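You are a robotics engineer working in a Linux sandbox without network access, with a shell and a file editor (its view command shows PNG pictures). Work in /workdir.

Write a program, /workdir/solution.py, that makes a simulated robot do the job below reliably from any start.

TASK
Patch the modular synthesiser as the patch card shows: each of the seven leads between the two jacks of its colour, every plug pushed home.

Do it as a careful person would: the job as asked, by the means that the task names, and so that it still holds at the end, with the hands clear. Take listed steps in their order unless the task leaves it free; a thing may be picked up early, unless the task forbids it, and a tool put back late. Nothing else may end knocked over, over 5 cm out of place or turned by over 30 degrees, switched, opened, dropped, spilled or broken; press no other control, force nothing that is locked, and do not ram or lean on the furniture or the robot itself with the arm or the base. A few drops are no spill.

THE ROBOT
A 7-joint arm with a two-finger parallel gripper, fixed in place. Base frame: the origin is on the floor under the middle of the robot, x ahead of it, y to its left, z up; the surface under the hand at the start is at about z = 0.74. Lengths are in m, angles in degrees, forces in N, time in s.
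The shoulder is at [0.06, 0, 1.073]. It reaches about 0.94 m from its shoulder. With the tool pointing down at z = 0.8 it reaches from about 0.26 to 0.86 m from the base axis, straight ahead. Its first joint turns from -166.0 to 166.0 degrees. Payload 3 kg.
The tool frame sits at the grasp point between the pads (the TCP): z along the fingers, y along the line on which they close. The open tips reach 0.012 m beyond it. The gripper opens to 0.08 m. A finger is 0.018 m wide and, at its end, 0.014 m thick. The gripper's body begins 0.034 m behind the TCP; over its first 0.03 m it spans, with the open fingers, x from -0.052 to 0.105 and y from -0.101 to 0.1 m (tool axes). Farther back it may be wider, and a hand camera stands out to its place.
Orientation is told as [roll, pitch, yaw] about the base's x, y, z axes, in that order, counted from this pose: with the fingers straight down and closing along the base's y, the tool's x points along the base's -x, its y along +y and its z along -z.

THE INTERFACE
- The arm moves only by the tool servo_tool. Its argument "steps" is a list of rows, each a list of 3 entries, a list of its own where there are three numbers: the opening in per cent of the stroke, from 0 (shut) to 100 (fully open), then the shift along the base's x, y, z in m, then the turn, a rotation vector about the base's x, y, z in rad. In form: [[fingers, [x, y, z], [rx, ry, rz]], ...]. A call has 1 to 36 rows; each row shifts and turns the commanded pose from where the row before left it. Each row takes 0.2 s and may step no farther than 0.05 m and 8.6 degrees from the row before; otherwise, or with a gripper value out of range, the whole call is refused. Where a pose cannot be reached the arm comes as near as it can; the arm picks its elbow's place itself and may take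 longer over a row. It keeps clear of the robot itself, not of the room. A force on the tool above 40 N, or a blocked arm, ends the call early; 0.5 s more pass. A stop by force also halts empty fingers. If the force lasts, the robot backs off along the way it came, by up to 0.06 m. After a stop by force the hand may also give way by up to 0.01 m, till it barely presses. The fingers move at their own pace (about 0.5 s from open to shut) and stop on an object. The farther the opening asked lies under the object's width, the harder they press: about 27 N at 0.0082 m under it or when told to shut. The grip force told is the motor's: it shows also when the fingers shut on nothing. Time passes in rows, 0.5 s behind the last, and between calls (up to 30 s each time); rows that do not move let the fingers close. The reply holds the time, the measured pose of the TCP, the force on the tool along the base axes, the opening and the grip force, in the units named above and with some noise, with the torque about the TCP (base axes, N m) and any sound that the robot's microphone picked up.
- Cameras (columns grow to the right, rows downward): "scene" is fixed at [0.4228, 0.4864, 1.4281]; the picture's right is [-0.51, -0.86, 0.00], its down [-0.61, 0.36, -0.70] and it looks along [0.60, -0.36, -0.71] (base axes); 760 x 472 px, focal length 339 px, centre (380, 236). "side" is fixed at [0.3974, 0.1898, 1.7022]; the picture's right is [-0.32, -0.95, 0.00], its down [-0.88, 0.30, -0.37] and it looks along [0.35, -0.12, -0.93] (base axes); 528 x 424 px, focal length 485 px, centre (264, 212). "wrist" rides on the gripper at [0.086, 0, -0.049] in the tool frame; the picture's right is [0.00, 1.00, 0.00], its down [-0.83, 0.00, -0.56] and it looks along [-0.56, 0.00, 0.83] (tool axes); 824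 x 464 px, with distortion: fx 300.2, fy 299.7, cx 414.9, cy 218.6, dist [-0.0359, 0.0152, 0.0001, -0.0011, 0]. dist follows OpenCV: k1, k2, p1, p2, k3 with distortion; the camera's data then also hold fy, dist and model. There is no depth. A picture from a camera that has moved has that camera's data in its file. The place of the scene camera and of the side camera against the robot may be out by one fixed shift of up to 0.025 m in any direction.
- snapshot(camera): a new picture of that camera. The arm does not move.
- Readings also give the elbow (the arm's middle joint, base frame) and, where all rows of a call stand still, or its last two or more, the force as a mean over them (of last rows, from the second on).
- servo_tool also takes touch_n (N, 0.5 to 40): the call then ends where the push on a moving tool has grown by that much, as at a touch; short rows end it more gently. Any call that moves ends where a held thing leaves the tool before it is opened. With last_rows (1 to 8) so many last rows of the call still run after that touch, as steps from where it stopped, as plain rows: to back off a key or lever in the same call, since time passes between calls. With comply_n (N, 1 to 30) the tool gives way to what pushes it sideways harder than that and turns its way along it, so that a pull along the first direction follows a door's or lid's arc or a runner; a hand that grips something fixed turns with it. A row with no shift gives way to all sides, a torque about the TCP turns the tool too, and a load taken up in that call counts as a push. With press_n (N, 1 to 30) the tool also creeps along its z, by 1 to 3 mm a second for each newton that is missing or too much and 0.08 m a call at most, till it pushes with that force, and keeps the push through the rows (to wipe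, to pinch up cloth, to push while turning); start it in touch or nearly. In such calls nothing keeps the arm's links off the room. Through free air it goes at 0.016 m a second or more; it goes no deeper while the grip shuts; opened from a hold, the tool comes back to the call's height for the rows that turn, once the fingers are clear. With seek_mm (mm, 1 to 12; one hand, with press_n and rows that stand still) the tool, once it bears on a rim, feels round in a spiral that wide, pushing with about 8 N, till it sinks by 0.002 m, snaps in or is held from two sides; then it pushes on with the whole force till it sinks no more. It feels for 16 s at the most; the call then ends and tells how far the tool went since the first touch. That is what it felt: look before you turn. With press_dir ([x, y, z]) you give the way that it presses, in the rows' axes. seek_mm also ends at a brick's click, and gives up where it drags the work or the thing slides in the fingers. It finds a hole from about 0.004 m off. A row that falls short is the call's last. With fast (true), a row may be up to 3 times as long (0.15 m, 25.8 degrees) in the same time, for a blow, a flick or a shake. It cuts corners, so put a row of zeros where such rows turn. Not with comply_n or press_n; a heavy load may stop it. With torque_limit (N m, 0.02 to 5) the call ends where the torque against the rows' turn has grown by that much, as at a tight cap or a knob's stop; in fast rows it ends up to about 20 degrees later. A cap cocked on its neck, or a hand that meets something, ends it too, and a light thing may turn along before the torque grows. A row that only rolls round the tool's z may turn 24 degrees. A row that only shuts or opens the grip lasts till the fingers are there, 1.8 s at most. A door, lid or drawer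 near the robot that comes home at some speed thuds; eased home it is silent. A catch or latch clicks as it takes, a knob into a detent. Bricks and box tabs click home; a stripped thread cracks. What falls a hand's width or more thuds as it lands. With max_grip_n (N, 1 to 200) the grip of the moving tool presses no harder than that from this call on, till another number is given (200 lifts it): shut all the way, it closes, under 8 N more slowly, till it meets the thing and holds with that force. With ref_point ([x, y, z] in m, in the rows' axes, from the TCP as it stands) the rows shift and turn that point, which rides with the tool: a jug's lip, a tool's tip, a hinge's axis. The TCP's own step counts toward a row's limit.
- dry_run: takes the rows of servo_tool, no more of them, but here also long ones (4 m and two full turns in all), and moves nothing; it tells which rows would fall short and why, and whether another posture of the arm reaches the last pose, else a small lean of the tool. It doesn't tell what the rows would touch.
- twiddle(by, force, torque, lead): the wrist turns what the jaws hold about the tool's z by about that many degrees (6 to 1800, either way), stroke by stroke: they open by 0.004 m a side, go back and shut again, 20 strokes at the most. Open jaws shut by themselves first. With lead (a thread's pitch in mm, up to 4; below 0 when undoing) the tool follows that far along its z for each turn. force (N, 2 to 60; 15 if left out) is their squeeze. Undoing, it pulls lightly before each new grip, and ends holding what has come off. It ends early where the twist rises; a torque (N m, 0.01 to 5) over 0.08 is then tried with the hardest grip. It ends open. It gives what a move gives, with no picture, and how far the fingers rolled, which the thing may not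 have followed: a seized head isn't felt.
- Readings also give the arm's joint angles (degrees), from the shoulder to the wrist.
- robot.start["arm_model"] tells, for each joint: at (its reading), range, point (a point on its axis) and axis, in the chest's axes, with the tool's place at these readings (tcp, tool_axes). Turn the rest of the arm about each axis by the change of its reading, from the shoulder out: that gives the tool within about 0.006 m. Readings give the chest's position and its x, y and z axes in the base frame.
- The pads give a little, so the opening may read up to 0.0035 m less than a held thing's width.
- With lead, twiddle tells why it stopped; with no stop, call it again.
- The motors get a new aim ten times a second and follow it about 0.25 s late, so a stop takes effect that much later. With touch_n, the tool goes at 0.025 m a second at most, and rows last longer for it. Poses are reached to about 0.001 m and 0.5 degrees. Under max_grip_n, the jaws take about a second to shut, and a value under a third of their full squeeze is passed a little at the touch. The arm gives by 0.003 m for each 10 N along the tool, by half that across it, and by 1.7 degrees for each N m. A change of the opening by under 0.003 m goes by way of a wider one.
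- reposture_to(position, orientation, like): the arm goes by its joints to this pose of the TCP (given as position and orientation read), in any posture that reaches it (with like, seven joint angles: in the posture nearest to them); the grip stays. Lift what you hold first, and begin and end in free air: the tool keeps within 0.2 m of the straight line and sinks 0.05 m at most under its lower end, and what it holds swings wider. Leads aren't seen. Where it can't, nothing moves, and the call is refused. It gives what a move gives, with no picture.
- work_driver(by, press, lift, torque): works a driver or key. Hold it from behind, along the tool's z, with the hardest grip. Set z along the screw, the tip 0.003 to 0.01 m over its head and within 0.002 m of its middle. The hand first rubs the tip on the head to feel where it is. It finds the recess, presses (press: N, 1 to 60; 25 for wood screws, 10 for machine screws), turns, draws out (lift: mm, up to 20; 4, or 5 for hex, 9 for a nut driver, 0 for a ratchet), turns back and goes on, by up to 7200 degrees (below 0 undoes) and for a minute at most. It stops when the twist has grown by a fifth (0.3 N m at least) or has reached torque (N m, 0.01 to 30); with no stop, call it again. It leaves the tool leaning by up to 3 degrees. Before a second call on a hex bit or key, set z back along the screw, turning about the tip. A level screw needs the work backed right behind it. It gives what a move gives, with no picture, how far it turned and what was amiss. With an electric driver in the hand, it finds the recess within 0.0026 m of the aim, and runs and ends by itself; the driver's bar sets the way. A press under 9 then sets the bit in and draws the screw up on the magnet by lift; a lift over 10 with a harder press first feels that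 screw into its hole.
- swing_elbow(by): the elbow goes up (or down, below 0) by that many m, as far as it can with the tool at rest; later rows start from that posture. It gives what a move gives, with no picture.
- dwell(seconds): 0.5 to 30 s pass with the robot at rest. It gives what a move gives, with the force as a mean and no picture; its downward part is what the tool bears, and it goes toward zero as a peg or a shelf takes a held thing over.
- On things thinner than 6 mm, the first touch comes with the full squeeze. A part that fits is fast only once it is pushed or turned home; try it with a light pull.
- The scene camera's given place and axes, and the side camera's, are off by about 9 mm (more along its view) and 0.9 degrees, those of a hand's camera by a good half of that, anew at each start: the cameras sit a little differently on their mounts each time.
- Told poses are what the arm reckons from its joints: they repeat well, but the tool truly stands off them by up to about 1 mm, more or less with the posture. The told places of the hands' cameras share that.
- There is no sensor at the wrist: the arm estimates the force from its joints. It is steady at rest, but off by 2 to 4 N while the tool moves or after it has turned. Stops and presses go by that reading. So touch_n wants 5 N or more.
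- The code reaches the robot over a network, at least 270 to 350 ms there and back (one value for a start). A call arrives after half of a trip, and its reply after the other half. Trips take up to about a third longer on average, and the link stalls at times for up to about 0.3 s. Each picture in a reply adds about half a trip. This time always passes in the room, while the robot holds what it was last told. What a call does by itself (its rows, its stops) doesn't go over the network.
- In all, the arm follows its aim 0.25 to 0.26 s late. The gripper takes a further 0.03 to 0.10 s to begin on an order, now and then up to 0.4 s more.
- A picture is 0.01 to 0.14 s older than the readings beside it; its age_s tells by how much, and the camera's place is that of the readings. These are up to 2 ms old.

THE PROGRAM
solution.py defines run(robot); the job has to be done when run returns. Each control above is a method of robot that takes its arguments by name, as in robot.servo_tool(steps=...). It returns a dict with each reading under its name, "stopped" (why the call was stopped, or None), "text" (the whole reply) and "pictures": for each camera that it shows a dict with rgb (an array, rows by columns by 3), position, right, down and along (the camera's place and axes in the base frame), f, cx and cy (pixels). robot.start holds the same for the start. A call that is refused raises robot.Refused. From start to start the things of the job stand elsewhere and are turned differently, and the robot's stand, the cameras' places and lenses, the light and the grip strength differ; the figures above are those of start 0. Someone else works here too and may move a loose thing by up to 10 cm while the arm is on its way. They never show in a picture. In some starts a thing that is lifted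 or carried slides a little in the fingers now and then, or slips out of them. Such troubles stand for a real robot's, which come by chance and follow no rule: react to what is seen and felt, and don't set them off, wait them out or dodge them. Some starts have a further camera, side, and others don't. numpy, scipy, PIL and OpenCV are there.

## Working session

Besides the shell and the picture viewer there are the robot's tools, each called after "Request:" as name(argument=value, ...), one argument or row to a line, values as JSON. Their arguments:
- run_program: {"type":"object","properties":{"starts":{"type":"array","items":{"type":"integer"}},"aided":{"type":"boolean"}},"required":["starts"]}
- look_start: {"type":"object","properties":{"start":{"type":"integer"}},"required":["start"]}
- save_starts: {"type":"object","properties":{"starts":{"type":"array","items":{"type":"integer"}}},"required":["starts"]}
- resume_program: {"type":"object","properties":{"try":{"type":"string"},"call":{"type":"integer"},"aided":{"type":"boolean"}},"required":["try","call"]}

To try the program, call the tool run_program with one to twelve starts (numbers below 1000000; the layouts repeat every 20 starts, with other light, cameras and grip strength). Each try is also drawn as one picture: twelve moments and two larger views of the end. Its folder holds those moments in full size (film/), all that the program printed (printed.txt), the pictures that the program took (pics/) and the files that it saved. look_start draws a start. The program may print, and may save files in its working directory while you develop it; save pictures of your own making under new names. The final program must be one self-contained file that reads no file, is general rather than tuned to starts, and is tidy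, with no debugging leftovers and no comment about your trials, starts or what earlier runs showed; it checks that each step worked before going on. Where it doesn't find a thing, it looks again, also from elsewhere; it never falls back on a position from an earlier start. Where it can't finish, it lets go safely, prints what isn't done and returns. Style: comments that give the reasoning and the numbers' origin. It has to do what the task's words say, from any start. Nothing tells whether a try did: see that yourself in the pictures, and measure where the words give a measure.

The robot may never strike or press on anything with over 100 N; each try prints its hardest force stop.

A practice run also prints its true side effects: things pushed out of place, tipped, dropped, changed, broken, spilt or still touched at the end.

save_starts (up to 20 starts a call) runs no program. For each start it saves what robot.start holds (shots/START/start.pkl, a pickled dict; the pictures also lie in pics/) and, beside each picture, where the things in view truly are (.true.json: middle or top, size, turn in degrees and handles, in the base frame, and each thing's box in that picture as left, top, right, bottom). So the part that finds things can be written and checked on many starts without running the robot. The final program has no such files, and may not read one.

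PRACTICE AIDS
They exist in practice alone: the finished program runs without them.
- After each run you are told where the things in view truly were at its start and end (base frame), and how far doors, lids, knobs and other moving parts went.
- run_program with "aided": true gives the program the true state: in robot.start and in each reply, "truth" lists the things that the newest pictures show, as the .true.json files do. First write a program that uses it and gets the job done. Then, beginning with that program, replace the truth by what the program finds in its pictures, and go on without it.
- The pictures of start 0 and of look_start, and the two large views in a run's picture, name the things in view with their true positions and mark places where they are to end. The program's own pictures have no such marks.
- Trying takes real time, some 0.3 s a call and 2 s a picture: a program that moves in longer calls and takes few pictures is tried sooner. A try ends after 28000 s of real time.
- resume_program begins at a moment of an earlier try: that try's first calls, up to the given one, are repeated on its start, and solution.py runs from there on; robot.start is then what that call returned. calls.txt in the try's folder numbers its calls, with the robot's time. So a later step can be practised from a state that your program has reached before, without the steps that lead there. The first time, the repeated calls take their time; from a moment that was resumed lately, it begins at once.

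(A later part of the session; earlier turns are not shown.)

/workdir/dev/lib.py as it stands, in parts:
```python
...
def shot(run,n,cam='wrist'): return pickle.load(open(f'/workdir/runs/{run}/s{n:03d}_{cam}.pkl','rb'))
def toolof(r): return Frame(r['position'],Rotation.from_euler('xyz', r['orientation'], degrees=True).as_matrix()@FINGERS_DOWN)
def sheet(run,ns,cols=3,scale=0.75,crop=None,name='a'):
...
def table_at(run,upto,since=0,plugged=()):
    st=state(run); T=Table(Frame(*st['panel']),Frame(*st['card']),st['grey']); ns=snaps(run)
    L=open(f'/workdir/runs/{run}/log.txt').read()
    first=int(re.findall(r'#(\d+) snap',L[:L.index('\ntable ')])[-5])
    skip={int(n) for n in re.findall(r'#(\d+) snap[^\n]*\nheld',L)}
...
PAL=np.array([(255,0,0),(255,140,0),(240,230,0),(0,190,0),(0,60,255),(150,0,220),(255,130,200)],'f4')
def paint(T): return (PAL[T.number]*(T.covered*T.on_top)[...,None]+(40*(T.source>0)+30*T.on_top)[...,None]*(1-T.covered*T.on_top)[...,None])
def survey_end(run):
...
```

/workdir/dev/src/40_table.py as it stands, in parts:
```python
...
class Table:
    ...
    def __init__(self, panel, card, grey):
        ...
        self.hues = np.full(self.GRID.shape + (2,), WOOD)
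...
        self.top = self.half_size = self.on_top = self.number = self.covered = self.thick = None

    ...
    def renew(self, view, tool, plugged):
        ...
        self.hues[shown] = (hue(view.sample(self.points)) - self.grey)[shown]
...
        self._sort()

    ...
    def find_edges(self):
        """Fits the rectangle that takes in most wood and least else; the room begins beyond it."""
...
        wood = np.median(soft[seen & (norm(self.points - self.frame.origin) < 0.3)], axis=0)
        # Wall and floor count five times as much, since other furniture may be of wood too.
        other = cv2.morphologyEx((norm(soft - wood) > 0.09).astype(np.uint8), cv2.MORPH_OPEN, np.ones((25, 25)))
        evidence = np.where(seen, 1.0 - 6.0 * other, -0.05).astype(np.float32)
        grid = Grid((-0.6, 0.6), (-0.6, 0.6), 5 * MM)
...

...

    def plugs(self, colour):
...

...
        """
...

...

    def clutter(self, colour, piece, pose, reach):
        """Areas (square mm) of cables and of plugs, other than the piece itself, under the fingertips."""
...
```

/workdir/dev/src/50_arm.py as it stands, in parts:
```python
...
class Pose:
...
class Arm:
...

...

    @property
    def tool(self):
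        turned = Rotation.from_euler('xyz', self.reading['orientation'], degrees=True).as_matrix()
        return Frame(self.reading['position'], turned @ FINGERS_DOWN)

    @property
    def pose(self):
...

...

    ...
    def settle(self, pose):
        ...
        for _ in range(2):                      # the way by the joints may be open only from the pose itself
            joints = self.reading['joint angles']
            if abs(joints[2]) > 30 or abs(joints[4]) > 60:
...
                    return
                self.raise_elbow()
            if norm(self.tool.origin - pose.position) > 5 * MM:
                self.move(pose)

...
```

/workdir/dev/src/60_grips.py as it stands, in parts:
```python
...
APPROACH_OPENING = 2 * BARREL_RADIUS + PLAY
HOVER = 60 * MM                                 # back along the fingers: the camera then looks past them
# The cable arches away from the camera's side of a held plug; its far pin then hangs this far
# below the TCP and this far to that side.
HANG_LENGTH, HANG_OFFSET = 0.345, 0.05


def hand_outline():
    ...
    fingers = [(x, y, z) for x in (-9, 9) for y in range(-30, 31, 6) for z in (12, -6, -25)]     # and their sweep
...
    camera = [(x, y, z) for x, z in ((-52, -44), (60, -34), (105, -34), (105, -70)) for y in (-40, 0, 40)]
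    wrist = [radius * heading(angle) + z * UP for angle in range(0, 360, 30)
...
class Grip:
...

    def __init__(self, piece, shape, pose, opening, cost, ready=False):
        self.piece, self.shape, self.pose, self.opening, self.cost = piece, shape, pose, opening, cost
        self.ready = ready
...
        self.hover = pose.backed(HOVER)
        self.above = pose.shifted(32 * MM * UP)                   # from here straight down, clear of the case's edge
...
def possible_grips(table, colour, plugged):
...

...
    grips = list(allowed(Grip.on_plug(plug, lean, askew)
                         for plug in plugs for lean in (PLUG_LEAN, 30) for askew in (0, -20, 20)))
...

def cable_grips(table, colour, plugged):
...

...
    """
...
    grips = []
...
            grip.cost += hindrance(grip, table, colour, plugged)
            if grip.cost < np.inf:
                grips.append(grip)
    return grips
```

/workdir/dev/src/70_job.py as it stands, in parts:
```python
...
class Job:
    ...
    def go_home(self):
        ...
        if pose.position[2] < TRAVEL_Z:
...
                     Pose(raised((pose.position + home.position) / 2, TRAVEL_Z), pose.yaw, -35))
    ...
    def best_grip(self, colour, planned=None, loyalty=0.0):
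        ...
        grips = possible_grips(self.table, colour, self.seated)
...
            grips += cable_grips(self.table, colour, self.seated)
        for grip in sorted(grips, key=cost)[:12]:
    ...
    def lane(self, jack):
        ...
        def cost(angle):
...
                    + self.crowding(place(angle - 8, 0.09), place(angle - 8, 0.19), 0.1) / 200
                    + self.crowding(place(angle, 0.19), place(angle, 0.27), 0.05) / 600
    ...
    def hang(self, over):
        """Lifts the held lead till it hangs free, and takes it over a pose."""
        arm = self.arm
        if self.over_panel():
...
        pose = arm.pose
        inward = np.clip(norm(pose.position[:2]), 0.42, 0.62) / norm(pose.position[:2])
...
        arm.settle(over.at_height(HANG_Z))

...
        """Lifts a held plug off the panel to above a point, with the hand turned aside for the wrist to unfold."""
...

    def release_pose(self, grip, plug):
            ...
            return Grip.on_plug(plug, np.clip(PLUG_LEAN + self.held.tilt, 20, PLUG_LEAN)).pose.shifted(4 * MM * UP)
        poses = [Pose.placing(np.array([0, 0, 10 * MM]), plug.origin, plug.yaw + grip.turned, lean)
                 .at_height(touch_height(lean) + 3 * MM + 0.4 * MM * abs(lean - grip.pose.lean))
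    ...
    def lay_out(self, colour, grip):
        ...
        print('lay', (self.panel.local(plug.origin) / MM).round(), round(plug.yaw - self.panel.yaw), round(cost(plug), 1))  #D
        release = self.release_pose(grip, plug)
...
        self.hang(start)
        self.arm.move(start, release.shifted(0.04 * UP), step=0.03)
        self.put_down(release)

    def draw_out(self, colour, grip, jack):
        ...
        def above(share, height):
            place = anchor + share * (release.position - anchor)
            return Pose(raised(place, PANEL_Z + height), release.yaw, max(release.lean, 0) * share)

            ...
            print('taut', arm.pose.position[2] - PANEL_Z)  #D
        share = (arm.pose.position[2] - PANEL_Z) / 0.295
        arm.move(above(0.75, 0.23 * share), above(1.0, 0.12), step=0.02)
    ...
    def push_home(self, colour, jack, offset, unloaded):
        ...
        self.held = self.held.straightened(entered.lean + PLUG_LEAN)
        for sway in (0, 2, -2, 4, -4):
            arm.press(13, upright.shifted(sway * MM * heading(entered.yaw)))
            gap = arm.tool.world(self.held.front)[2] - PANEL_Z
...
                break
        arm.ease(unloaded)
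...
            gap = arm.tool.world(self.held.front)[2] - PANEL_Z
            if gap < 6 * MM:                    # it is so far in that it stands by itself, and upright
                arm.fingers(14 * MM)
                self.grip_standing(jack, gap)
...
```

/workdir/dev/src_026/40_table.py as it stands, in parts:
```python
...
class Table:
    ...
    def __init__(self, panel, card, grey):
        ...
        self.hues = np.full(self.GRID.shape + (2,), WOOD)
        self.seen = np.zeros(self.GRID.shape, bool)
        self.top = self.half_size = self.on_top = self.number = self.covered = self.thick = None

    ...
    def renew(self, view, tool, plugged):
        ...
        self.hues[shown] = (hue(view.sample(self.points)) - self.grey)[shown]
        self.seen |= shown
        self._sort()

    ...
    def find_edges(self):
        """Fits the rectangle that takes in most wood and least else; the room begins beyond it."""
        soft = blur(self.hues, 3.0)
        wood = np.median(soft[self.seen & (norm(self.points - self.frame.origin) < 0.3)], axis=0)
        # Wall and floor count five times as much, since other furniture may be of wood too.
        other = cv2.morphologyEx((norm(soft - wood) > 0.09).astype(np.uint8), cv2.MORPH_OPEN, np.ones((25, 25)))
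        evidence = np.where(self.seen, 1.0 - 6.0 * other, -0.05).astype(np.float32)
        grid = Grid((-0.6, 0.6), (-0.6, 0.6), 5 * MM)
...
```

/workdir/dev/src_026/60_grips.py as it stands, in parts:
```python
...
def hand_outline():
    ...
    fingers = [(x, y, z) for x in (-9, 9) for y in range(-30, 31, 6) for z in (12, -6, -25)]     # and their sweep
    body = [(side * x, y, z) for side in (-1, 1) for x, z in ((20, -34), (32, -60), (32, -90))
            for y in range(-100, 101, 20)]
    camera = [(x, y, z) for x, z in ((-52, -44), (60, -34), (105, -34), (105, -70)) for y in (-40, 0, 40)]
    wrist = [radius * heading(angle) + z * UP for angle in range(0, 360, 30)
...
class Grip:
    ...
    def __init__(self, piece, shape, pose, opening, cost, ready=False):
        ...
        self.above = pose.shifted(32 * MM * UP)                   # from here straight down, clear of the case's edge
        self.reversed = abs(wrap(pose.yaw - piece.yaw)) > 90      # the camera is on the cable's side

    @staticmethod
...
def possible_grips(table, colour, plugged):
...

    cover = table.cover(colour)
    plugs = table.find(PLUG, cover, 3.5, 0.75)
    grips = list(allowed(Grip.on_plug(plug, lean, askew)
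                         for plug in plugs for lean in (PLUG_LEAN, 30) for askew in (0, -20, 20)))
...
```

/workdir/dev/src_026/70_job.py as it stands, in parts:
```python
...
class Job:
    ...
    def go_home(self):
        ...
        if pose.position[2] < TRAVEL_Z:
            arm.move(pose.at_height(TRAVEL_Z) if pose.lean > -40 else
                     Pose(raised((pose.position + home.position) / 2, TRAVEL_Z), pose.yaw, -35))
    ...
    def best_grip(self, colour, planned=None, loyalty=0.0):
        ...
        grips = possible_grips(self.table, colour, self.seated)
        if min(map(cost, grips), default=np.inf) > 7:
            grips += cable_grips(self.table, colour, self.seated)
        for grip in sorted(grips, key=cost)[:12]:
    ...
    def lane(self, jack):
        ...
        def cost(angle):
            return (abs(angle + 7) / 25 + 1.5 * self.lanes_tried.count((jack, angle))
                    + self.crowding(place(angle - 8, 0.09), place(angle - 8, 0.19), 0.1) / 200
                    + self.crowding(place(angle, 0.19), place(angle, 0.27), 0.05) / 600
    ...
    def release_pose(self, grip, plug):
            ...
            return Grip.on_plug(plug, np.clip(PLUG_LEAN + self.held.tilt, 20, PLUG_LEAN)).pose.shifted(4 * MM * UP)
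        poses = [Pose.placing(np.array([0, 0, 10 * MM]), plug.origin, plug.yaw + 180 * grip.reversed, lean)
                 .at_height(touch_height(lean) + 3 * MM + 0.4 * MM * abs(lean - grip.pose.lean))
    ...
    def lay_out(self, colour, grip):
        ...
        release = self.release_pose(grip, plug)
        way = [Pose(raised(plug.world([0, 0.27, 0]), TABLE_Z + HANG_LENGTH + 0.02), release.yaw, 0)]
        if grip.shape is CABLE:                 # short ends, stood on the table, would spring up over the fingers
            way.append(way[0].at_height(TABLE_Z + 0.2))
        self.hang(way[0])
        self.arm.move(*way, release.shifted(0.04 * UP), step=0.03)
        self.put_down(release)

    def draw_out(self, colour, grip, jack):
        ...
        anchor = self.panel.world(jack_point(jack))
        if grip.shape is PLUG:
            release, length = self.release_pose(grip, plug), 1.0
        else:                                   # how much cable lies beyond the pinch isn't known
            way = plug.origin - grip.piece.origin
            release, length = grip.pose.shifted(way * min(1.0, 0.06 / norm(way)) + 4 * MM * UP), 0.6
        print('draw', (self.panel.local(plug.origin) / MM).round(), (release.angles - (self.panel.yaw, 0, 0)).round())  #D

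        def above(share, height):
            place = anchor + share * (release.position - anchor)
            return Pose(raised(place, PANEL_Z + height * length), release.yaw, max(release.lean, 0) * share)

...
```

```bash
cd /workdir/dev; rm -rf src_026; cp -r src src_026; python3 - <<'E'
def sub(p, *pairs):
    s=open(p).read()
    for a,b in pairs:
        assert s.count(a)==1,(p,a,s.count(a))
        s=s.replace(a,b)
    open(p,'w').write(s)

sub('src/40_table.py',
("""        self.seen = np.zeros(self.GRID.shape, bool)
""","""        self.source = np.zeros(self.GRID.shape, np.float32)         # the number of the picture that showed each cell
"""),
("""        self.seen |= shown
""","""        self.source[shown] = self.source.max() + 1
"""),
("""        soft = blur(self.hues, 3.0)
        wood = np.median(soft[self.seen &""","""        soft, seen = blur(self.hues, 3.0), self.source > 0
        wood = np.median(soft[seen &"""),
("np.where(self.seen, 1.0","np.where(seen, 1.0"),
("""    def clutter(self""",'''    def plugs(self, colour):
        """Frames of the plugs of a colour.

        A cable that arches towards the camera looks as thick as a barrel, and ends as abruptly where
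        its picture does.  So a single picture has to show both the barrel's end and the pin's place.
        """
        def shown_whole(plug):
            sources = self.sample(self.source, plug.world([(0, v * MM, 0) for v in (-18, -15, -12, -9, -6)]))
            return np.ptp(sources) < 0.01 < sources.min()

        return [plug for plug in self.find(PLUG, self.cover(colour), 3.5, 0.75) if shown_whole(plug)]

    def clutter(self'''))

sub('src/50_arm.py',
("""            joints = self.reading['joint angles']
            if (abs(joints[2]) > 30 or abs(joints[4]) > 60) and self.unfold(pose):
                return
""","""            joints = self.reading['joint angles']
            if abs(joints[2]) > 30 or abs(joints[4]) > 60:
                if self.unfold(pose):
                    return
                self.raise_elbow()
"""))

sub('src/60_grips.py',
("""    body = [(side * x, y, z) for side in (-1, 1) for x, z in ((20, -34), (32, -60), (32, -90))
            for y in range(-100, 101, 20)]
""","""    body = [(across * np.interp(-z, [34, 60], [20, 32]), y, z)                 # close enough to meet a corner
            for z in (-34, -40, -47, -54, -61, -70, -80, -90) for across in np.linspace(-1, 1, 7)
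            for y in range(-100, 101, 5) if z == -34 or abs(across) == 1 or abs(y) == 100]
"""),
("""    def __init__(self, piece, shape, pose, opening, cost, ready=False):
        self.piece, self.shape, self.pose, self.opening, self.cost = piece, shape, pose, opening, cost
        self.ready = ready
""","""    def __init__(self, piece, shape, pose, opening, cost, ready=False):
        self.piece, self.shape, self.pose, self.opening, self.cost = piece, shape, pose, opening, cost
        self.ready = ready
        self.trail, self.hanging = piece.yaw, 1.0                 # which way the lead runs, and what share of it
"""),
("""        self.reversed = abs(wrap(pose.yaw - piece.yaw)) > 90      # the camera is on the cable's side
""","""
    @property
    def turned(self):
        \"\"\"The hand's yaw from the way the lead runs, once that has come into line with the pads.\"\"\"
        return 90 * round(wrap(self.pose.yaw - self.trail) / 90)
"""),
("""    cover = table.cover(colour)
    plugs = table.find(PLUG, cover, 3.5, 0.75)
    grips = list(""","""    plugs = table.plugs(colour)
    grips = list("""))
s=open('src/60_grips.py').read()
s=s[:s.index('def cable_grips')]+'''def cable_grips(table, colour, plugged):
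    """Pinches on the cable, for when the plugs lie side by side or out of reach.

    A cable keeps a sharp bend, so it has to trail as it lies: from a plug onwards, or both ends from its bight.
    """
    lead = table.lead(colour)
    grips = []
    for cable in table.find(CABLE, table.cover(colour), 1.2, 0.8):
        from_plug = min(cable.origin - table.points[lead & table.thick], key=norm, default=UP)
        way = from_plug if norm(from_plug) < 0.07 else (table.points[lead] - cable.origin).sum(0)
        from_end = min(norm(from_plug), 0.15)
        for grip in Grip.pinches(cable, CABLE, 6 + 15 * from_end):
            grip.trail += 90 * round(wrap(bearing(way) - cable.yaw) / 90)
            grip.hanging = 1 - from_end / HANG_LENGTH
            grip.cost += hindrance(grip, table, colour, plugged)
            if grip.cost < np.inf:
                grips.append(grip)
    return grips
'''
s=s.replace("""HOVER = 60 * MM                                 # back along the fingers: the camera then looks past them
""","""HOVER = 60 * MM                                 # back along the fingers: the camera then looks past them
# The cable arches away from the camera's side of a held plug; its far pin then hangs this far
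# below the TCP and this far to that side.
HANG_LENGTH, HANG_OFFSET = 0.345, 0.05
""")
open('src/60_grips.py','w').write(s)

sub('src/70_job.py',
("""# The cable arches away from the camera's side of a held plug; its far pin then hangs this far
# below the TCP and this far to that side.
HANG_LENGTH, HANG_OFFSET = 0.345, 0.05
""",""),
("""            arm.move(pose.at_height(TRAVEL_Z) if pose.lean > -40 else""",
 """            arm.move(within_reach(pose.at_height(TRAVEL_Z)) if pose.lean > -40 else"""),
("""        if min(map(cost, grips), default=np.inf) > 7:
""","""        if min(map(cost, grips), default=np.inf) > 7 and not self.plugged(colour):
"""),
("""            return (abs(angle + 7) / 25 + 1.5 * self.lanes_tried.count((jack, angle))
""","""            # Where a lane has left the free plug out of reach, its neighbours would do so too.
            tried = sum(max(0, 3 - abs(angle - other) / 14) for at, other in self.lanes_tried if at == jack)
            return (abs(angle + 7) / 25 + tried
"""),
("""        \"\"\"Lifts the held lead till it hangs free, and takes it over a pose.\"\"\"
        pose = self.arm.pose
        inward = np.clip(norm(pose.position[:2]), 0.42, 0.62) / norm(pose.position[:2])
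        self.arm.move(Pose(raised(pose.position * (2 + inward) / 3, TABLE_Z + 0.15), *pose.angles),
                      Pose(raised(pose.position * inward, HANG_Z), pose.yaw, 10.0))
        self.arm.settle(over.at_height(HANG_Z))
""","""        \"\"\"Lifts the held lead till it hangs free, and takes it over a pose.\"\"\"
        arm = self.arm
        if self.over_panel():
            self.leave_panel(arm.pose.position)
        pose = arm.pose
        inward = np.clip(norm(pose.position[:2]), 0.42, 0.62) / norm(pose.position[:2])
        lifted = raised(pose.position * (2 + inward) / 3, max(pose.position[2], TABLE_Z + 0.15))
        arm.move(Pose(lifted, *pose.angles), Pose(raised(pose.position * inward, HANG_Z), pose.yaw, 10.0))
        arm.settle(over.at_height(HANG_Z))

    def leave_panel(self, over):
        \"\"\"Lifts a held plug off the panel to above a point, with the hand turned aside for the wrist to unfold.\"\"\"
        arm, above = self.arm, Pose(raised(over, PANEL_Z + 0.2), self.panel.yaw + 50, -10)
        arm.move(arm.pose.shifted(0.04 * UP), above, step=0.03)
        arm.settle(above)
"""),
("plug.yaw + 180 * grip.reversed, lean)","plug.yaw + grip.turned, lean)"),
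("""        way = [Pose(raised(plug.world([0, 0.27, 0]), TABLE_Z + HANG_LENGTH + 0.02), release.yaw, 0)]
        if grip.shape is CABLE:                 # short ends, stood on the table, would spring up over the fingers
            way.append(way[0].at_height(TABLE_Z + 0.2))
        self.hang(way[0])
        self.arm.move(*way, release.shifted(0.04 * UP), step=0.03)
""","""        start = Pose(plug.world(grip.hanging * np.array([0, 0.27, HANG_LENGTH]) + 0.015 * UP), release.yaw, 0)
        self.hang(start)
        self.arm.move(start, release.shifted(0.04 * UP), step=0.03)
"""),
("""        if grip.shape is PLUG:
            release, length = self.release_pose(grip, plug), 1.0
        else:                                   # how much cable lies beyond the pinch isn't known
            way = plug.origin - grip.piece.origin
            release, length = grip.pose.shifted(way * min(1.0, 0.06 / norm(way)) + 4 * MM * UP), 0.6
""","""        release = self.release_pose(grip, plug)
"""),
("PANEL_Z + height * length)","PANEL_Z + height)"),
("""        if self.over_panel():                   # straight up, with the hand turned aside for the wrist to unfold
            swung = self.panel.yaw + 50
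            arm.move(arm.pose.shifted(0.04 * UP),
                     Pose(raised((arm.pose.position + anchor) / 2, PANEL_Z + 0.2), swung, -10), step=0.03)
            top = Pose(above(0.1, 0.295).position, swung - 10, 0)
""","""        if self.over_panel():
            self.leave_panel((arm.pose.position + anchor) / 2)
            top = Pose(above(0.1, 0.295).position, self.panel.yaw + 40, 0)
"""),
("PANEL_Z) / length / 0.295","PANEL_Z) / 0.295"),
("""        for sway in (0, 2, -2, 4, -4):
            if arm.snapped or arm.tool.origin[2] < PANEL_Z + 15.5 * MM:     # fingertips on the panel
                break
            arm.press(13, upright.shifted(sway * MM * heading(entered.yaw)))
            print('push', sway, 'snap' * arm.snapped or '-', round(arm.tool.world(self.held.front)[2] / MM - 790, 1), round(arm.load - unloaded), round((arm.tool.origin - upright.position) @ heading(entered.yaw) / MM, 1))  #D
        arm.ease(unloaded)
        if not arm.snapped and self.measure_held(colour, 3):
            gap = arm.tool.world(self.held.front)[2] - PANEL_Z
            if gap < 6 * MM:                    # it is so far in that it stands by itself, and upright
""","""        for sway in (0, 2, -2, 4, -4):
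            arm.press(13, upright.shifted(sway * MM * heading(entered.yaw)))
            gap = arm.tool.world(self.held.front)[2] - PANEL_Z
            print('push', sway, 'snap' * arm.snapped or '-', round(gap / MM, 1), round(arm.load - unloaded), round((arm.tool.origin - upright.position) @ heading(entered.yaw) / MM, 1))  #D
            if arm.snapped or gap < -3 * MM or arm.tool.origin[2] < PANEL_Z + 15.5 * MM:    # fingertips on the panel
                break
        arm.ease(unloaded)
        if not arm.snapped and gap < -3 * MM:
            raise Mishap('the plug has given way between the pads')
        if (not arm.snapped or abs(sway) > 2) and self.measure_held(colour, 3):     # it jams, or did till the last
            gap = arm.tool.world(self.held.front)[2] - PANEL_Z
            if gap < 6 * MM:                    # it is so far in that it stands by itself, and upright
"""))
s=open('lib.py').read().replace('40*T.seen','40*(T.source>0)'); open('lib.py','w').write(s)
E
./build.sh; cd ..; cat > dev/t34.py <<'E'
exec(open('/workdir/dev/lib.py').read())
print(len(HAND))
# replays the map; at each 'grip' line lists plugs found without and with the filter
for run in sys.argv[1:]:
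    st=state(run); T=Table(Frame(*st['panel']),Frame(*st['card']),st['grey'])
    T.top=Frame(*st['top'][:2]); T.half_size=st['top'][2]; T.on_top=T.overhang(T.points)<-.02
    L=open(f'/workdir/runs/{run}/log.txt').read(); first=int(re.findall(r'#(\d+) snap',L[:L.index('\ntable ')])[-5]); L=L.split('\n')
    n_ok=n_lost=n_ph=n_phleft=0; half=False
    for i,l in enumerate(L):
        if l.startswith('====='): col=l.split()[1]; half=int(l.split()[2])%2
        m=re.match(r' +#(\d+) snap wrist(.*)',l)
        if not m or int(m[1])<first or L[i+1].startswith('held'): continue
        s=shot(run,int(m[1]))
        if Arm.pose.fget(type('A',(),dict(tool=toolof(s['r'])))).lean<-5 and s['r']['position'][2]>.9: continue
        T.renew(View(s['pic']).mounted(st['mount']),toolof(s['r']),())
        ps=[np.array(list(map(int,q))) for q in re.findall(r'\[(-?\d+), (-?\d+), (-?\d+)\] t(\d+)',m[2])]
        if len(ps)==2 and half and 'dry_run' in L[i+1]:
            raw=T.find(PLUG,T.cover(col),3.5,.75); kept=T.plugs(col)
            for p in raw:
                loc=T.panel.local(p.origin)/MM; real=min(np.hypot(*(loc[:2]-q[:2])) for q in ps)<14; k=any(norm(p.origin-o.origin)<1e-6 for o in kept)
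                if real: n_ok+=1; n_lost+=not k
                else: n_ph+=1; n_phleft+=k
                if real!=k: print('  ',m[1],col,'real lost' if real else 'phantom kept',loc[:2].round(),round(wrap(p.yaw-T.panel.yaw)),[q for q in ps if q[2]<0])
    print(run,'real',n_ok,'lost',n_lost,'phantoms',n_ph,'kept',n_phleft,flush=True)
E
(timeout 550 python3 dev/t34.py 026_start37 026_start34 > /tmp/a.txt 2>&1 &) ; timeout 550 python3 dev/t34.py 026_start31 026_start36; sleep 5; cat /tmp/a.txt
```

```text
1081
   53 red phantom kept [-226.  149.] 119 [array([-107, -157,  -45,   90])]
   53 red phantom kept [-237.  192.] 121 [array([-107, -157,  -45,   90])]
   56 red phantom kept [-226.  149.] 119 [array([-107, -157,  -45,   90])]
   56 red phantom kept [-237.  192.] 121 [array([-107, -157,  -45,   90])]
   71 red phantom kept [-226.  149.] 119 [array([-129, -234,  -44,   80])]
   71 red phantom kept [-237.  192.] 121 [array([-129, -234,  -44,   80])]
   74 red phantom kept [-226.  149.] 119 [array([-129, -234,  -44,   80])]
   74 red phantom kept [-237.  192.] 121 [array([-129, -234,  -44,   80])]
   191 blue phantom kept [-205.   41.] 107 [array([ -95, -159,  -39,   67])]
   194 blue phantom kept [-205.   41.] 107 [array([ -95, -159,  -39,   67])]
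   209 blue phantom kept [-205.   41.] 107 [array([ -42, -257,  -45,   90])]
   212 blue phantom kept [-205.   41.] 107 [array([ -42, -257,  -45,   90])]
   275 green phantom kept [220. 114.] -85 [array([-135, -178,  -42,   76])]
   275 green phantom kept [217. 156.] -86 [array([-135, -178,  -42,   76])]
   278 green phantom kept [220. 114.] -85 [array([-135, -178,  -42,   76])]
   278 green phantom kept [217. 156.] -86 [array([-135, -178,  -42,   76])]
   524 pink real lost [  73. -105.] 40 [array([  78, -111,  -34,   53])]
   530 pink real lost [  75. -107.] 41 [array([  78, -111,  -34,   53])]
   543 pink real lost [  75. -107.] 41 [array([  78, -111,  -34,   53])]
   564 pink real lost [  73. -105.] 40 [array([  78, -111,  -34,   53])]
026_start31 real 21 lost 4 phantoms 30 kept 16
   73 red phantom kept [-261.  181.] 102 [array([-213, -115,  -44,   87])]
   73 red phantom kept [-270.  222.] 103 [array([-213, -115,  -44,   87])]
   76 red phantom kept [-261.  181.] 102 [array([-213, -115,  -44,   87])]
   76 red phantom kept [-270.  222.] 103 [array([-213, -115,  -44,   87])]
   91 red phantom kept [-261.  181.] 102 [array([-162, -232,  -45,   90])]
   91 red phantom kept [-270.  222.] 103 [array([-162, -232,  -45,   90])]
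   91 red phantom kept [-277.   33.] -26 [array([-162, -232,  -45,   90])]
   94 red phantom kept [-261.  181.] 102 [array([-162, -232,  -45,   90])]
   94 red phantom kept [-270.  222.] 103 [array([-162, -232,  -45,   90])]
   94 red phantom kept [-277.   33.] -26 [array([-162, -232,  -45,   90])]
   228 blue phantom kept [-170.  144.] 94 [array([-106, -168,  -40,   69])]
   228 blue phantom kept [-171.  101.] 101 [array([-106, -168,  -40,   69])]
   231 blue phantom kept [-170.  144.] 94 [array([-106, -168,  -40,   69])]
   231 blue phantom kept [-171.  101.] 101 [array([-106, -168,  -40,   69])]
   234 blue phantom kept [-170.  144.] 94 [array([-106, -168,  -40,   69])]
   234 blue phantom kept [-171.  101.] 101 [array([-106, -168,  -40,   69])]
   313 green phantom kept [150. 151.] -93 [array([-100, -172,  -39,   68])]
   313 green phantom kept [146. 194.] -90 [array([-100, -172,  -39,   68])]
   316 green phantom kept [150. 151.] -93 [array([-100, -172,  -39,   68])]
   316 green phantom kept [146. 194.] -90 [array([-100, -172,  -39,   68])]
026_start36 real 15 lost 0 phantoms 27 kept 20
1081
   54 red phantom kept [-253.  137.] 112 [array([-127, -147,  -45,   90])]
   54 red phantom kept [-238.   98.] 112 [array([-127, -147,  -45,   90])]
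   57 red phantom kept [-253.  137.] 112 [array([-127, -147,  -45,   90])]
   57 red phantom kept [-238.   98.] 112 [array([-127, -147,  -45,   90])]
   72 red phantom kept [-253.  137.] 112 [array([-163, -215,  -42,   75])]
   72 red phantom kept [-238.   98.] 112 [array([-163, -215,  -42,   75])]
   72 red phantom kept [-282.    9.] 144 [array([-163, -215,  -42,   75])]
   72 red phantom kept [-336.   18.] -57 [array([-163, -215,  -42,   75])]
   75 red phantom kept [-253.  137.] 112 [array([-164, -219,  -42,   75])]
   75 red phantom kept [-238.   98.] 112 [array([-164, -219,  -42,   75])]
   75 red phantom kept [-282.    9.] 144 [array([-164, -219,  -42,   75])]
   75 red phantom kept [-336.   18.] -57 [array([-164, -219,  -42,   75])]
   146 yellow phantom kept [-115.  -96.] 40 [array([-105, -108,  -35,   54])]
   149 yellow real lost [-106. -110.] 46 [array([-105, -108,  -35,   56])]
   172 yellow real lost [-106. -107.] 40 [array([-105, -108,  -35,   56])]
   192 yellow real lost [-107. -107.] 42 [array([-106, -109,  -35,   56])]
   195 yellow real lost [-107. -107.] 42 [array([-106, -109,  -35,   56])]
   415 green phantom kept [244. 105.] -82 [array([-111, -230,  -45,   90])]
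   418 green phantom kept [244. 105.] -82 [array([-111, -230,  -45,   90])]
026_start37 real 35 lost 4 phantoms 44 kept 15
   77 red phantom kept [-216.  165.] 81 [array([-161, -111,  -32,   46])]
   77 red phantom kept [-223.  123.] 81 [array([-161, -111,  -32,   46])]
   80 red phantom kept [-216.  165.] 81 [array([-161, -111,  -32,   46])]
   80 red phantom kept [-223.  123.] 81 [array([-161, -111,  -32,   46])]
   83 red phantom kept [-216.  165.] 81 [array([-161, -111,  -32,   46])]
   83 red phantom kept [-223.  123.] 81 [array([-161, -111,  -32,   46])]
   83 red real lost [-162. -111.] 0 [array([-161, -111,  -32,   46])]
   86 red phantom kept [-216.  165.] 81 [array([-161, -111,  -32,   46])]
   86 red phantom kept [-223.  123.] 81 [array([-161, -111,  -32,   46])]
   86 red phantom kept [-161.  -97.] 0 [array([-161, -111,  -32,   46])]
   89 red phantom kept [-216.  165.] 81 [array([-161, -111,  -32,   46])]
   89 red phantom kept [-223.  123.] 81 [array([-161, -111,  -32,   46])]
   239 yellow phantom kept [-183.   96.] -28 [array([-187,  -84,  -42,   76])]
   428 green real lost [-150. -118.] 11 [array([-149, -127,  -36,   56])]
026_start34 real 20 lost 2 phantoms 17 kept 12
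```

```bash
cd /workdir; ls; ls dev dev/src; wc -l dev/src/*.py; cat dev/build.sh
```

```text
dev
pics
runs
shots
solution.py
start0
dev:
ba0.py
base0.py
build.sh
cal8.pkl
debug.py
e1.py
e2.py
e3.py
e4.py
e5.py
e6.py
e7.py
e8.py
ev.sh
exp_fault.py
exp_flip.py
exp_hook.py
exp_kink.py
exp_ride.py
geo.py
held.pkl
kin.py
lg.sh
lib.py
mkexp.py
mont.py
mp.py
opt.py
sh.py
sol013.py
src
src_021
src_026
src_v1
stat.py
t1.py
t10.py
t11.py
t12.py
t13.py
t14.py
t15.py
t16.py
t2.py
t20.py
t21.py
t22.py
t23.py
t24.py
t3.py
t30.py
t31.py
t32.py
t33.py
t34.py
t4.py
t5.py
t6.py
t7.py
t8.py
t9.py
which.py

dev/src:
10_geometry.py
20_panel.py
25_colour.py
30_card.py
40_table.py
50_arm.py
60_grips.py
65_held.py
67_seated.py
70_job.py
  144 dev/src/10_geometry.py
  147 dev/src/20_panel.py
   31 dev/src/25_colour.py
   65 dev/src/30_card.py
  189 dev/src/40_table.py
  178 dev/src/50_arm.py
  178 dev/src/60_grips.py
  107 dev/src/65_held.py
   23 dev/src/67_seated.py
  707 dev/src/70_job.py
 1769 total
#!/bin/bash
# build.sh [extra files]: sources + extras + the logging wrapper
cd /workdir; cat dev/src/*.py "$@" dev/debug.py > solution.py; python3 -m py_compile solution.py && rm -rf __pycache__
```

```bash
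cd /workdir; cat dev/src/10_geometry.py dev/src/20_panel.py dev/src/25_colour.py dev/src/30_card.py
```

```text
import copy

import cv2
import numpy as np
from scipy.optimize import least_squares, minimize
from scipy.spatial.transform import Rotation

MM = 0.001
UP = np.array([0.0, 0.0, 1.0])
TABLE_Z = 0.74                  # from the robot's description
PANEL_Z = TABLE_Z + 50 * MM     # the case is 50 mm high


# ---------------------------------------------------------------- geometry

def turn(axis, degrees):
    return Rotation.from_euler(axis, degrees, degrees=True).as_matrix()


def heading(degrees):
    """The level unit vector at this angle from the base's x."""
    return np.array([np.cos(np.radians(degrees)), np.sin(np.radians(degrees)), 0.0])


def bearing(vector):
    return np.degrees(np.arctan2(vector[1], vector[0]))


def wrap(degrees):
    return (degrees + 180.0) % 360.0 - 180.0


def norm(vector):
    return np.linalg.norm(vector, axis=-1)


def raised(point, z):
    return np.array([point[0], point[1], z])


FINGERS_DOWN = np.diag([-1.0, 1.0, -1.0])


def attitude(yaw, lean, roll=0.0):
    """Tool axes (columns).  The camera's side faces away from heading(yaw); a positive lean
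    tips the fingers towards that side and lifts the camera.  A roll lowers one finger."""
    return turn('ZXY', [yaw, roll, lean]) @ FINGERS_DOWN


class Frame:
    """Origin and axes (columns) in the base frame."""

    def __init__(self, origin, axes):
        self.origin = np.array(origin, float)
        self.axes = np.array(axes, float)

    @classmethod
    def facing(cls, origin, yaw, tilt=0.0):
        """As seen by one who looks along yaw: u to the right, v away (tilted up), w out of the plane."""
        return cls(origin, turn('z', yaw - 90.0) @ turn('x', tilt))

    @property
    def yaw(self):
        return wrap(bearing(self.axes[:, 0]) + 90.0)

    def world(self, points):
        return self.origin + np.asarray(points, float) @ self.axes.T

    def local(self, points):
        return (np.asarray(points, float) - self.origin) @ self.axes

    def nudged(self, step):
        """Shifted by step[:3] and turned by the rotation vector step[3:], both in its own axes."""
        return Frame(self.world(step[:3]), self.axes @ Rotation.from_rotvec(step[3:]).as_matrix())


class Grid:
    """A raster on a frame's u-v plane: columns run along u, rows against v."""

    def __init__(self, u_range, v_range, pitch):
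        self.left, self.top, self.pitch = u_range[0], v_range[1], pitch
        self.shape = (round((v_range[1] - v_range[0]) / pitch) + 1, round((u_range[1] - u_range[0]) / pitch) + 1)

    def point(self, column, row):
        return np.stack([self.left + column * self.pitch, self.top - row * self.pitch, 0.0 * column], -1)

    def points(self):
        rows, columns = np.indices(self.shape)
        return self.point(columns, rows)

    def cell(self, points):
        points = np.asarray(points)
        return np.stack([points[..., 0] - self.left, self.top - points[..., 1]], -1) / self.pitch


class View:
    """A picture and the camera that took it."""

    def __init__(self, picture):
        self.rgb = np.ascontiguousarray(picture['rgb'][..., :3]).astype(np.float32)
        self.told = Frame(picture['position'], np.transpose([picture['right'], picture['down'], picture['along']]))
        self.camera = self.told
        self.focal = np.array([picture['f'], picture.get('fy', picture['f'])])
        self.centre = np.array([picture['cx'], picture['cy']])
        self.distortion = picture.get('dist', [0.0] * 5)

    def mounted(self, error):
        """The same picture, with the camera where it truly sits on its mount."""
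        view = copy.copy(self)
        view.camera = self.told.nudged(error)
        return view

    def project(self, points):
        """Pixels of base-frame points; those behind the lens land far outside the picture."""
        seen = self.camera.local(points)
        depth = np.maximum(seen[..., 2], 0.3 * np.abs(seen[..., :2]).max(-1) + 1e-6)
        x, y = seen[..., 0] / depth, seen[..., 1] / depth
        k1, k2, p1, p2, k3 = self.distortion
        r2 = x * x + y * y
        gain = 1 + r2 * (k1 + r2 * (k2 + r2 * k3))
        bent = np.stack([x * gain + 2 * p1 * x * y + p2 * (r2 + 2 * x * x),
                         y * gain + 2 * p2 * x * y + p1 * (r2 + 2 * y * y)], -1)
        return self.centre + self.focal * bent

    def sample(self, points, image=None):
        """The picture (or a map of it) at a 2-D array of base-frame points; 0 outside."""
        pixels = self.project(points).astype(np.float32)
        return cv2.remap(self.rgb if image is None else image, pixels, None, cv2.INTER_LINEAR)


def blur(image, sigma):
    return cv2.GaussianBlur(image, (0, 0), sigma)


def peak(scores):
    """(height, column, row) of a score map's best cell, refined by a parabola through its neighbours."""
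    row, column = np.unravel_index(np.argmax(scores), scores.shape)

    def refined(line, i):
        if not 0 < i < len(line) - 1:
            return float(i)
        return i + 0.5 * (line[i - 1] - line[i + 1]) / min(line[i - 1] + line[i + 1] - 2 * line[i], -1e-9)

    return scores[row, column], refined(scores[row], column), refined(scores[:, column], row)


# ---------------------------------------------------------------- the synthesiser
# Sizes were measured on rectified close-ups.  The panel's frame has its origin in
# the middle of the face, u from SEQ to AMP, and v from the jacks to the knobs.

MODULE = 56 * MM
MODULE_TINTS = [(215, 215, 208), (228, 220, 170), (215, 215, 208), (185, 210, 212), (228, 220, 170), (215, 215, 208)]
MODULE_US = (np.arange(6) - 2.5) * MODULE
CASE = np.array([181, 69]) * MM                 # half its length and depth, cheeks included
ROW_V = {'back': -9 * MM, 'front': -43 * MM}
JACKS = ([('back', column) for column in (0, 1, 2, 4, 5, 6, 7, 8, 10, 11)]
         + [('front', column) for column in (0, 1, 2, 3, 4, 5, 6, 7, 9, 11)])
SCREWS = [(u + side * 20.17 * MM, end * 60.65 * MM, 0.0) for u in MODULE_US for side in (-1, 1) for end in (-1, 1)]


def jack_point(jack):
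    row, column = jack
    return np.array([(column - 5.5) * MODULE / 2, ROW_V[row], 0.0])


class Sketch:
    """A drawing of something flat on a grid, with soft edges."""

    def __init__(self, grid, colour):
        self.points, self.pitch = grid.points()[..., :2], grid.pitch
        self.image = np.full(grid.shape + (3,), colour, np.float32)

    def _paint(self, outside, colour):
        cover = np.clip(0.5 - outside / self.pitch, 0, 1)[..., None]
        self.image += (cover * (np.array(colour) - self.image)).astype(np.float32)

    def box(self, middle, half, colour):
        self._paint((np.abs(self.points - middle[:2]) - half).max(-1), colour)

    def disc(self, middle, radius, colour):
        self._paint(norm(self.points - middle[:2]) - radius, colour)


def sketch_panel(grid):
    sketch = Sketch(grid, (190, 160, 110))
    sketch.box((0, 0), CASE - 1 * MM, (95, 60, 35))
    sketch.box((0, 0), (3 * MODULE, 66.3 * MM), (55, 55, 50))
    for number, (u, tint) in enumerate(zip(MODULE_US, MODULE_TINTS)):
        sketch.box((u, 0), (27.7 * MM, 64.25 * MM), tint)
        sketch.box((u, -41 * MM), (25.6 * MM, 15.3 * MM), 70)
        sketch.box((u, 52 * MM), (13 * MM, 4 * MM), 0.7 * np.array(tint))      # the module's name
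        for side, radius in ([(0, 10.5)] if number in (2, 3) else [(-14, 6), (14, 6)]):
            sketch.disc((u + side * MM, 24 * MM), radius * MM, 45)              # its knobs
    for screw in SCREWS:
        sketch.disc(screw, 2.6 * MM, 95)
    for jack in JACKS:
        u, v, _ = jack_point(jack)
        sketch.box((u, v + 10 * MM), (9 * MM, 3 * MM), 150)                     # its label
        sketch.disc((u, v), 4.1 * MM, 140)
        sketch.disc((u, v), 2.1 * MM, 35)
    return sketch.image


def spot_panel(view):
    """(score, frame) of the best match of the panel's sketch anywhere before the robot."""
    pitch = 4 * MM
    outline = Grid((-0.18, 0.18), (-0.064, 0.064), pitch)
    pattern = blur(sketch_panel(outline), 0.8)
    area = Grid((-0.7, 0.7), (0.3, 1.05), pitch)
    points, soft = area.points(), blur(view.rgb, 0.8)
    best = (-1.0, None)
    for yaw in range(-100, 101, 3):
        plane = Frame.facing((0, 0, PANEL_Z), yaw)
        image = view.sample(plane.world(points), soft)
        score, column, row = peak(cv2.matchTemplate(image, pattern, cv2.TM_CCOEFF_NORMED))
        if score > best[0]:
            best = (score, Frame.facing(plane.world(area.point(column, row) - outline.point(0, 0)), yaw))
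    return best


# Flat, sharply printed spots, each with the half size of the patch that is matched:
# the screws, the rear corners of neighbouring output boxes, and the jacks.
LANDMARKS = ([(screw, (5 * MM, 5 * MM)) for screw in SCREWS]
             + [((u, -25.7 * MM, 0.0), (7 * MM, 3.5 * MM)) for u in MODULE_US[1:] - MODULE / 2]
             + [(jack_point(jack), (5 * MM, 5 * MM)) for jack in JACKS])
FINE_GRID = Grid((-0.2, 0.2), (-0.095, 0.095), 0.5 * MM)
FINE_SKETCH = blur(sketch_panel(FINE_GRID)[..., 1], 1.2)


def find_landmarks(view, panel, reach):
    """Panel points and the pixels that show them, when the panel's frame is right to within reach."""
    image = view.sample(panel.world(FINE_GRID.points()))[..., 1]
    radius, near = round(reach / FINE_GRID.pitch), 6
    margin = radius + near
    maps = []
    for point, half in LANDMARKS:
        column, row = np.rint(FINE_GRID.cell(point)).astype(int)
        wide, high = np.rint(np.array(half) / FINE_GRID.pitch).astype(int)
        patch = FINE_SKETCH[row - high:row + high + 1, column - wide:column + wide + 1]
        around = image[row - high - margin:row + high + margin + 1, column - wide - margin:column + wide + margin + 1]
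        maps.append(cv2.matchTemplate(around, patch, cv2.TM_CCOEFF_NORMED))
    # The shift that most landmarks agree on rules out look-alikes; each is then sought near that shift.
    agreement = blur(sum(cv2.dilate(np.clip(scores - 0.3, 0, 1), np.ones((7, 7))) for scores in maps), 1.5)
    left, top = np.rint(peak(agreement[near:-near, near:-near])[1:]).astype(int)
    points, found = [], []
    for (point, _), scores in zip(LANDMARKS, maps):
        score, column, row = peak(scores[top:top + 2 * near + 1, left:left + 2 * near + 1])
        if score > 0.7 and 0 < column < 2 * near and 0 < row < 2 * near:
            points.append(point)
            found.append(point + FINE_GRID.pitch * np.array([left + column - margin, margin - top - row, 0]))
    return np.reshape(points, (-1, 3)), view.project(panel.world(np.reshape(found, (-1, 3))))


PIXEL_NOISE = 0.35
POSE_SPREAD = np.repeat([1 * MM, np.radians(1.0)], 3)       # units of a 6-vector of shift and turn


def calibrate(views, panel):
    """Fits the panel's frame and the camera's error on its mount to pictures from varied attitudes.

    Returns the frame, the error and the number of landmarks that fit in each picture.
    """
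    mount_spread = np.repeat([8.0, 0.7], 3) * POSE_SPREAD   # the mount is off by about 5 mm and 0.5 degrees
    arm_spread = np.repeat([0.5, 0.08], 3) * POSE_SPREAD    # the arm's own error differs with its posture
    level_spread = np.array([50, 50, 0.7, 0.1, 0.1, 10]) * POSE_SPREAD
    start = Frame.facing(raised(panel.origin, PANEL_Z), panel.yaw)
    values = np.zeros((2 + len(views), 6))

    def placed(values):
        frame, mount = start.nudged(values[0] * level_spread), values[1] * mount_spread
        return frame, mount, [view.mounted(mount + own * arm_spread) for view, own in zip(views, values[2:])]

    def misses(values):
        frame, _, cameras = placed(values.reshape(-1, 6))
        return [(camera.project(frame.world(points)) - pixels) / PIXEL_NOISE
                for camera, (points, pixels) in zip(cameras, matches)]

    def residuals(values):
        return np.concatenate([softened(miss).ravel() for miss in misses(values)] + [values])

    for reach in (20 * MM, 12 * MM, 2 * MM):
        panel, mount, cameras = placed(values)
        matches = [find_landmarks(camera, panel, reach) for camera in cameras]
        values = least_squares(residuals, values.ravel(), x_scale='jac', max_nfev=25).x.reshape(-1, 6)
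    panel, mount, _ = placed(values)
    return panel, mount, [int((norm(miss) < 3).sum()) for miss in misses(values)]


def softened(miss):
    """Residuals that grow only as a root beyond the noise, so that a false match weighs little."""
    return miss / (1 + (miss ** 2).sum(-1, keepdims=True) / 2) ** 0.3


# ---------------------------------------------------------------- colours
# A hue is (log red/green, log blue/green), less that of the panel's grey modules.  This takes
# out the light and the camera's cast; what is left was measured on the card and the leads.

HUES = {'red': (1.0, -0.07), 'orange': (0.57, -0.72), 'yellow': (0.15, -1.12), 'green': (-0.66, -0.57),
        'blue': (-0.44, 0.62), 'purple': (0.44, 0.8), 'pink': (0.5, 0.24)}
COLOURS = list(HUES)
WOOD = np.array([0.12, -0.22], np.float32)


def hue(rgb):
    logs = np.log(rgb + 6.0)                    # the offset keeps the grain of dark pixels down
    return logs[..., ::2] - logs[..., 1:2]


def measure_grey(views, panel):
    """The hue of the bare strip between the jack rows of the three grey modules."""
    strip = [[(u + step * MM, -19 * MM, 0.0) for step in range(-20, 21, 4)] for u in MODULE_US[[0, 2, 5]]]
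    samples = np.concatenate([view.sample(panel.world(strip)).reshape(-1, 3) for view in views])
    return np.median(hue(samples[samples.min(1) > 20]), axis=0)


def classify(hues):
    """For a map of hues: the lead whose colour lies in each one's direction from bare wood,
    and how much of the pixel it covers (0 to 1).  Grain and glare stay under a fifth of the way."""
    ways = (np.array(list(HUES.values())) - WOOD).astype(np.float32)
    number = ((blur(hues, 1.0) - WOOD) @ (ways / norm(ways)[:, None]).T).argmax(-1)
    share = ((hues - WOOD) * (ways / norm(ways)[:, None] ** 2)[number]).sum(-1)
    return number, np.clip((share - 0.2) / 0.55, 0, 1)


# ---------------------------------------------------------------- the patch card
# An A3 sheet that stands at 60 degrees.  Its frame has the origin in the middle of the
# lower edge and v up the sheet.  It shows the modules as stripes and each jack as a dot.

CARD_SIZE = np.array([420, 297]) * MM
CARD_TILT = 60.0
CARD_STRIPE = 66 * MM
CARD_ROW_V = {'back': 209 * MM, 'front': 151 * MM}


def dot_point(jack):
    row, column = jack
    return np.array([(column - 5.5) * CARD_STRIPE / 2, CARD_ROW_V[row], 0.0])


def sketch_card(grid):
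    """What any patch card shows; the dots' colours are left open."""
    sketch = Sketch(grid, (235, 232, 222))
    for number, tint in enumerate(MODULE_TINTS):
        middle = ((number - 2.5) * CARD_STRIPE, 185 * MM)
        sketch.box(middle, (33.5 * MM, 81 * MM), 110)
        sketch.box(middle, (32.5 * MM, 80 * MM), 0.95 * np.array(tint))
    for jack in JACKS:
        sketch.disc(dot_point(jack), 8 * MM, 140)
    for entry in range(7):                      # the legend: a swatch and a line of text for each lead
        u, v = (-190 + 206 * (entry // 4)) * MM, (86 - 22 * (entry % 4)) * MM
        sketch.box((u, v), 8.5 * MM, 120)
        sketch.box((u + 96 * MM, v), (82 * MM, 4.5 * MM), 180)
    return sketch.image


def spot_card(view, panel):
    """(score, frame) of the best match of the card's sketch behind the synthesiser."""
    soft = blur(view.rgb, 0.7)

    def search(middle, pitch, slide, yaws, distances):
        v_range = (0.03, 0.225)                 # the synthesiser may hide the foot, the fingers the top
        pattern = blur(sketch_card(Grid((-0.204, 0.204), v_range, pitch)), 0.8)
        points = Grid((-0.204 - slide, 0.204 + slide), v_range, pitch).points()
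        best = (-1.0, None)
        for yaw in middle.yaw + yaws:
            for distance in distances:
                plane = Frame.facing(middle.origin + distance * heading(yaw), yaw, CARD_TILT)
                scores = cv2.matchTemplate(view.sample(plane.world(points), soft), pattern, cv2.TM_CCOEFF_NORMED)
                score, column, _ = peak(scores)
                if score > best[0]:
                    best = (score, Frame(plane.world([column * pitch - slide, 0, 0]), plane.axes))
        return best

    behind = Frame.facing(raised(panel.origin, TABLE_Z), panel.yaw)
    _, card = search(behind, 6 * MM, 0.21, np.arange(-30, 31, 3), np.arange(0.07, 0.34, 0.009))
    return search(card, 3 * MM, 0.012, np.arange(-3, 4), np.arange(-8, 9, 2) * MM)


def read_card(view, card, grey):
    """{colour: its two jacks}, or None unless each colour is on just two dots."""
    spots = Grid((-4 * MM, 4 * MM), (-4 * MM, 4 * MM), 2 * MM).points().reshape(-1, 3)
    dots = view.sample(card.world([dot_point(jack) + spots for jack in JACKS]))
    known = np.array(list(HUES.values()) + [(0.0, 0.0)])        # unused jacks are white
    nearest = norm(np.median(hue(dots) - grey, axis=1)[:, None] - known).argmin(1)
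    patch = {colour: [jack for jack, number in zip(JACKS, nearest) if number == COLOURS.index(colour)]
             for colour in COLOURS}
    return patch if all(len(jacks) == 2 for jacks in patch.values()) else None
```

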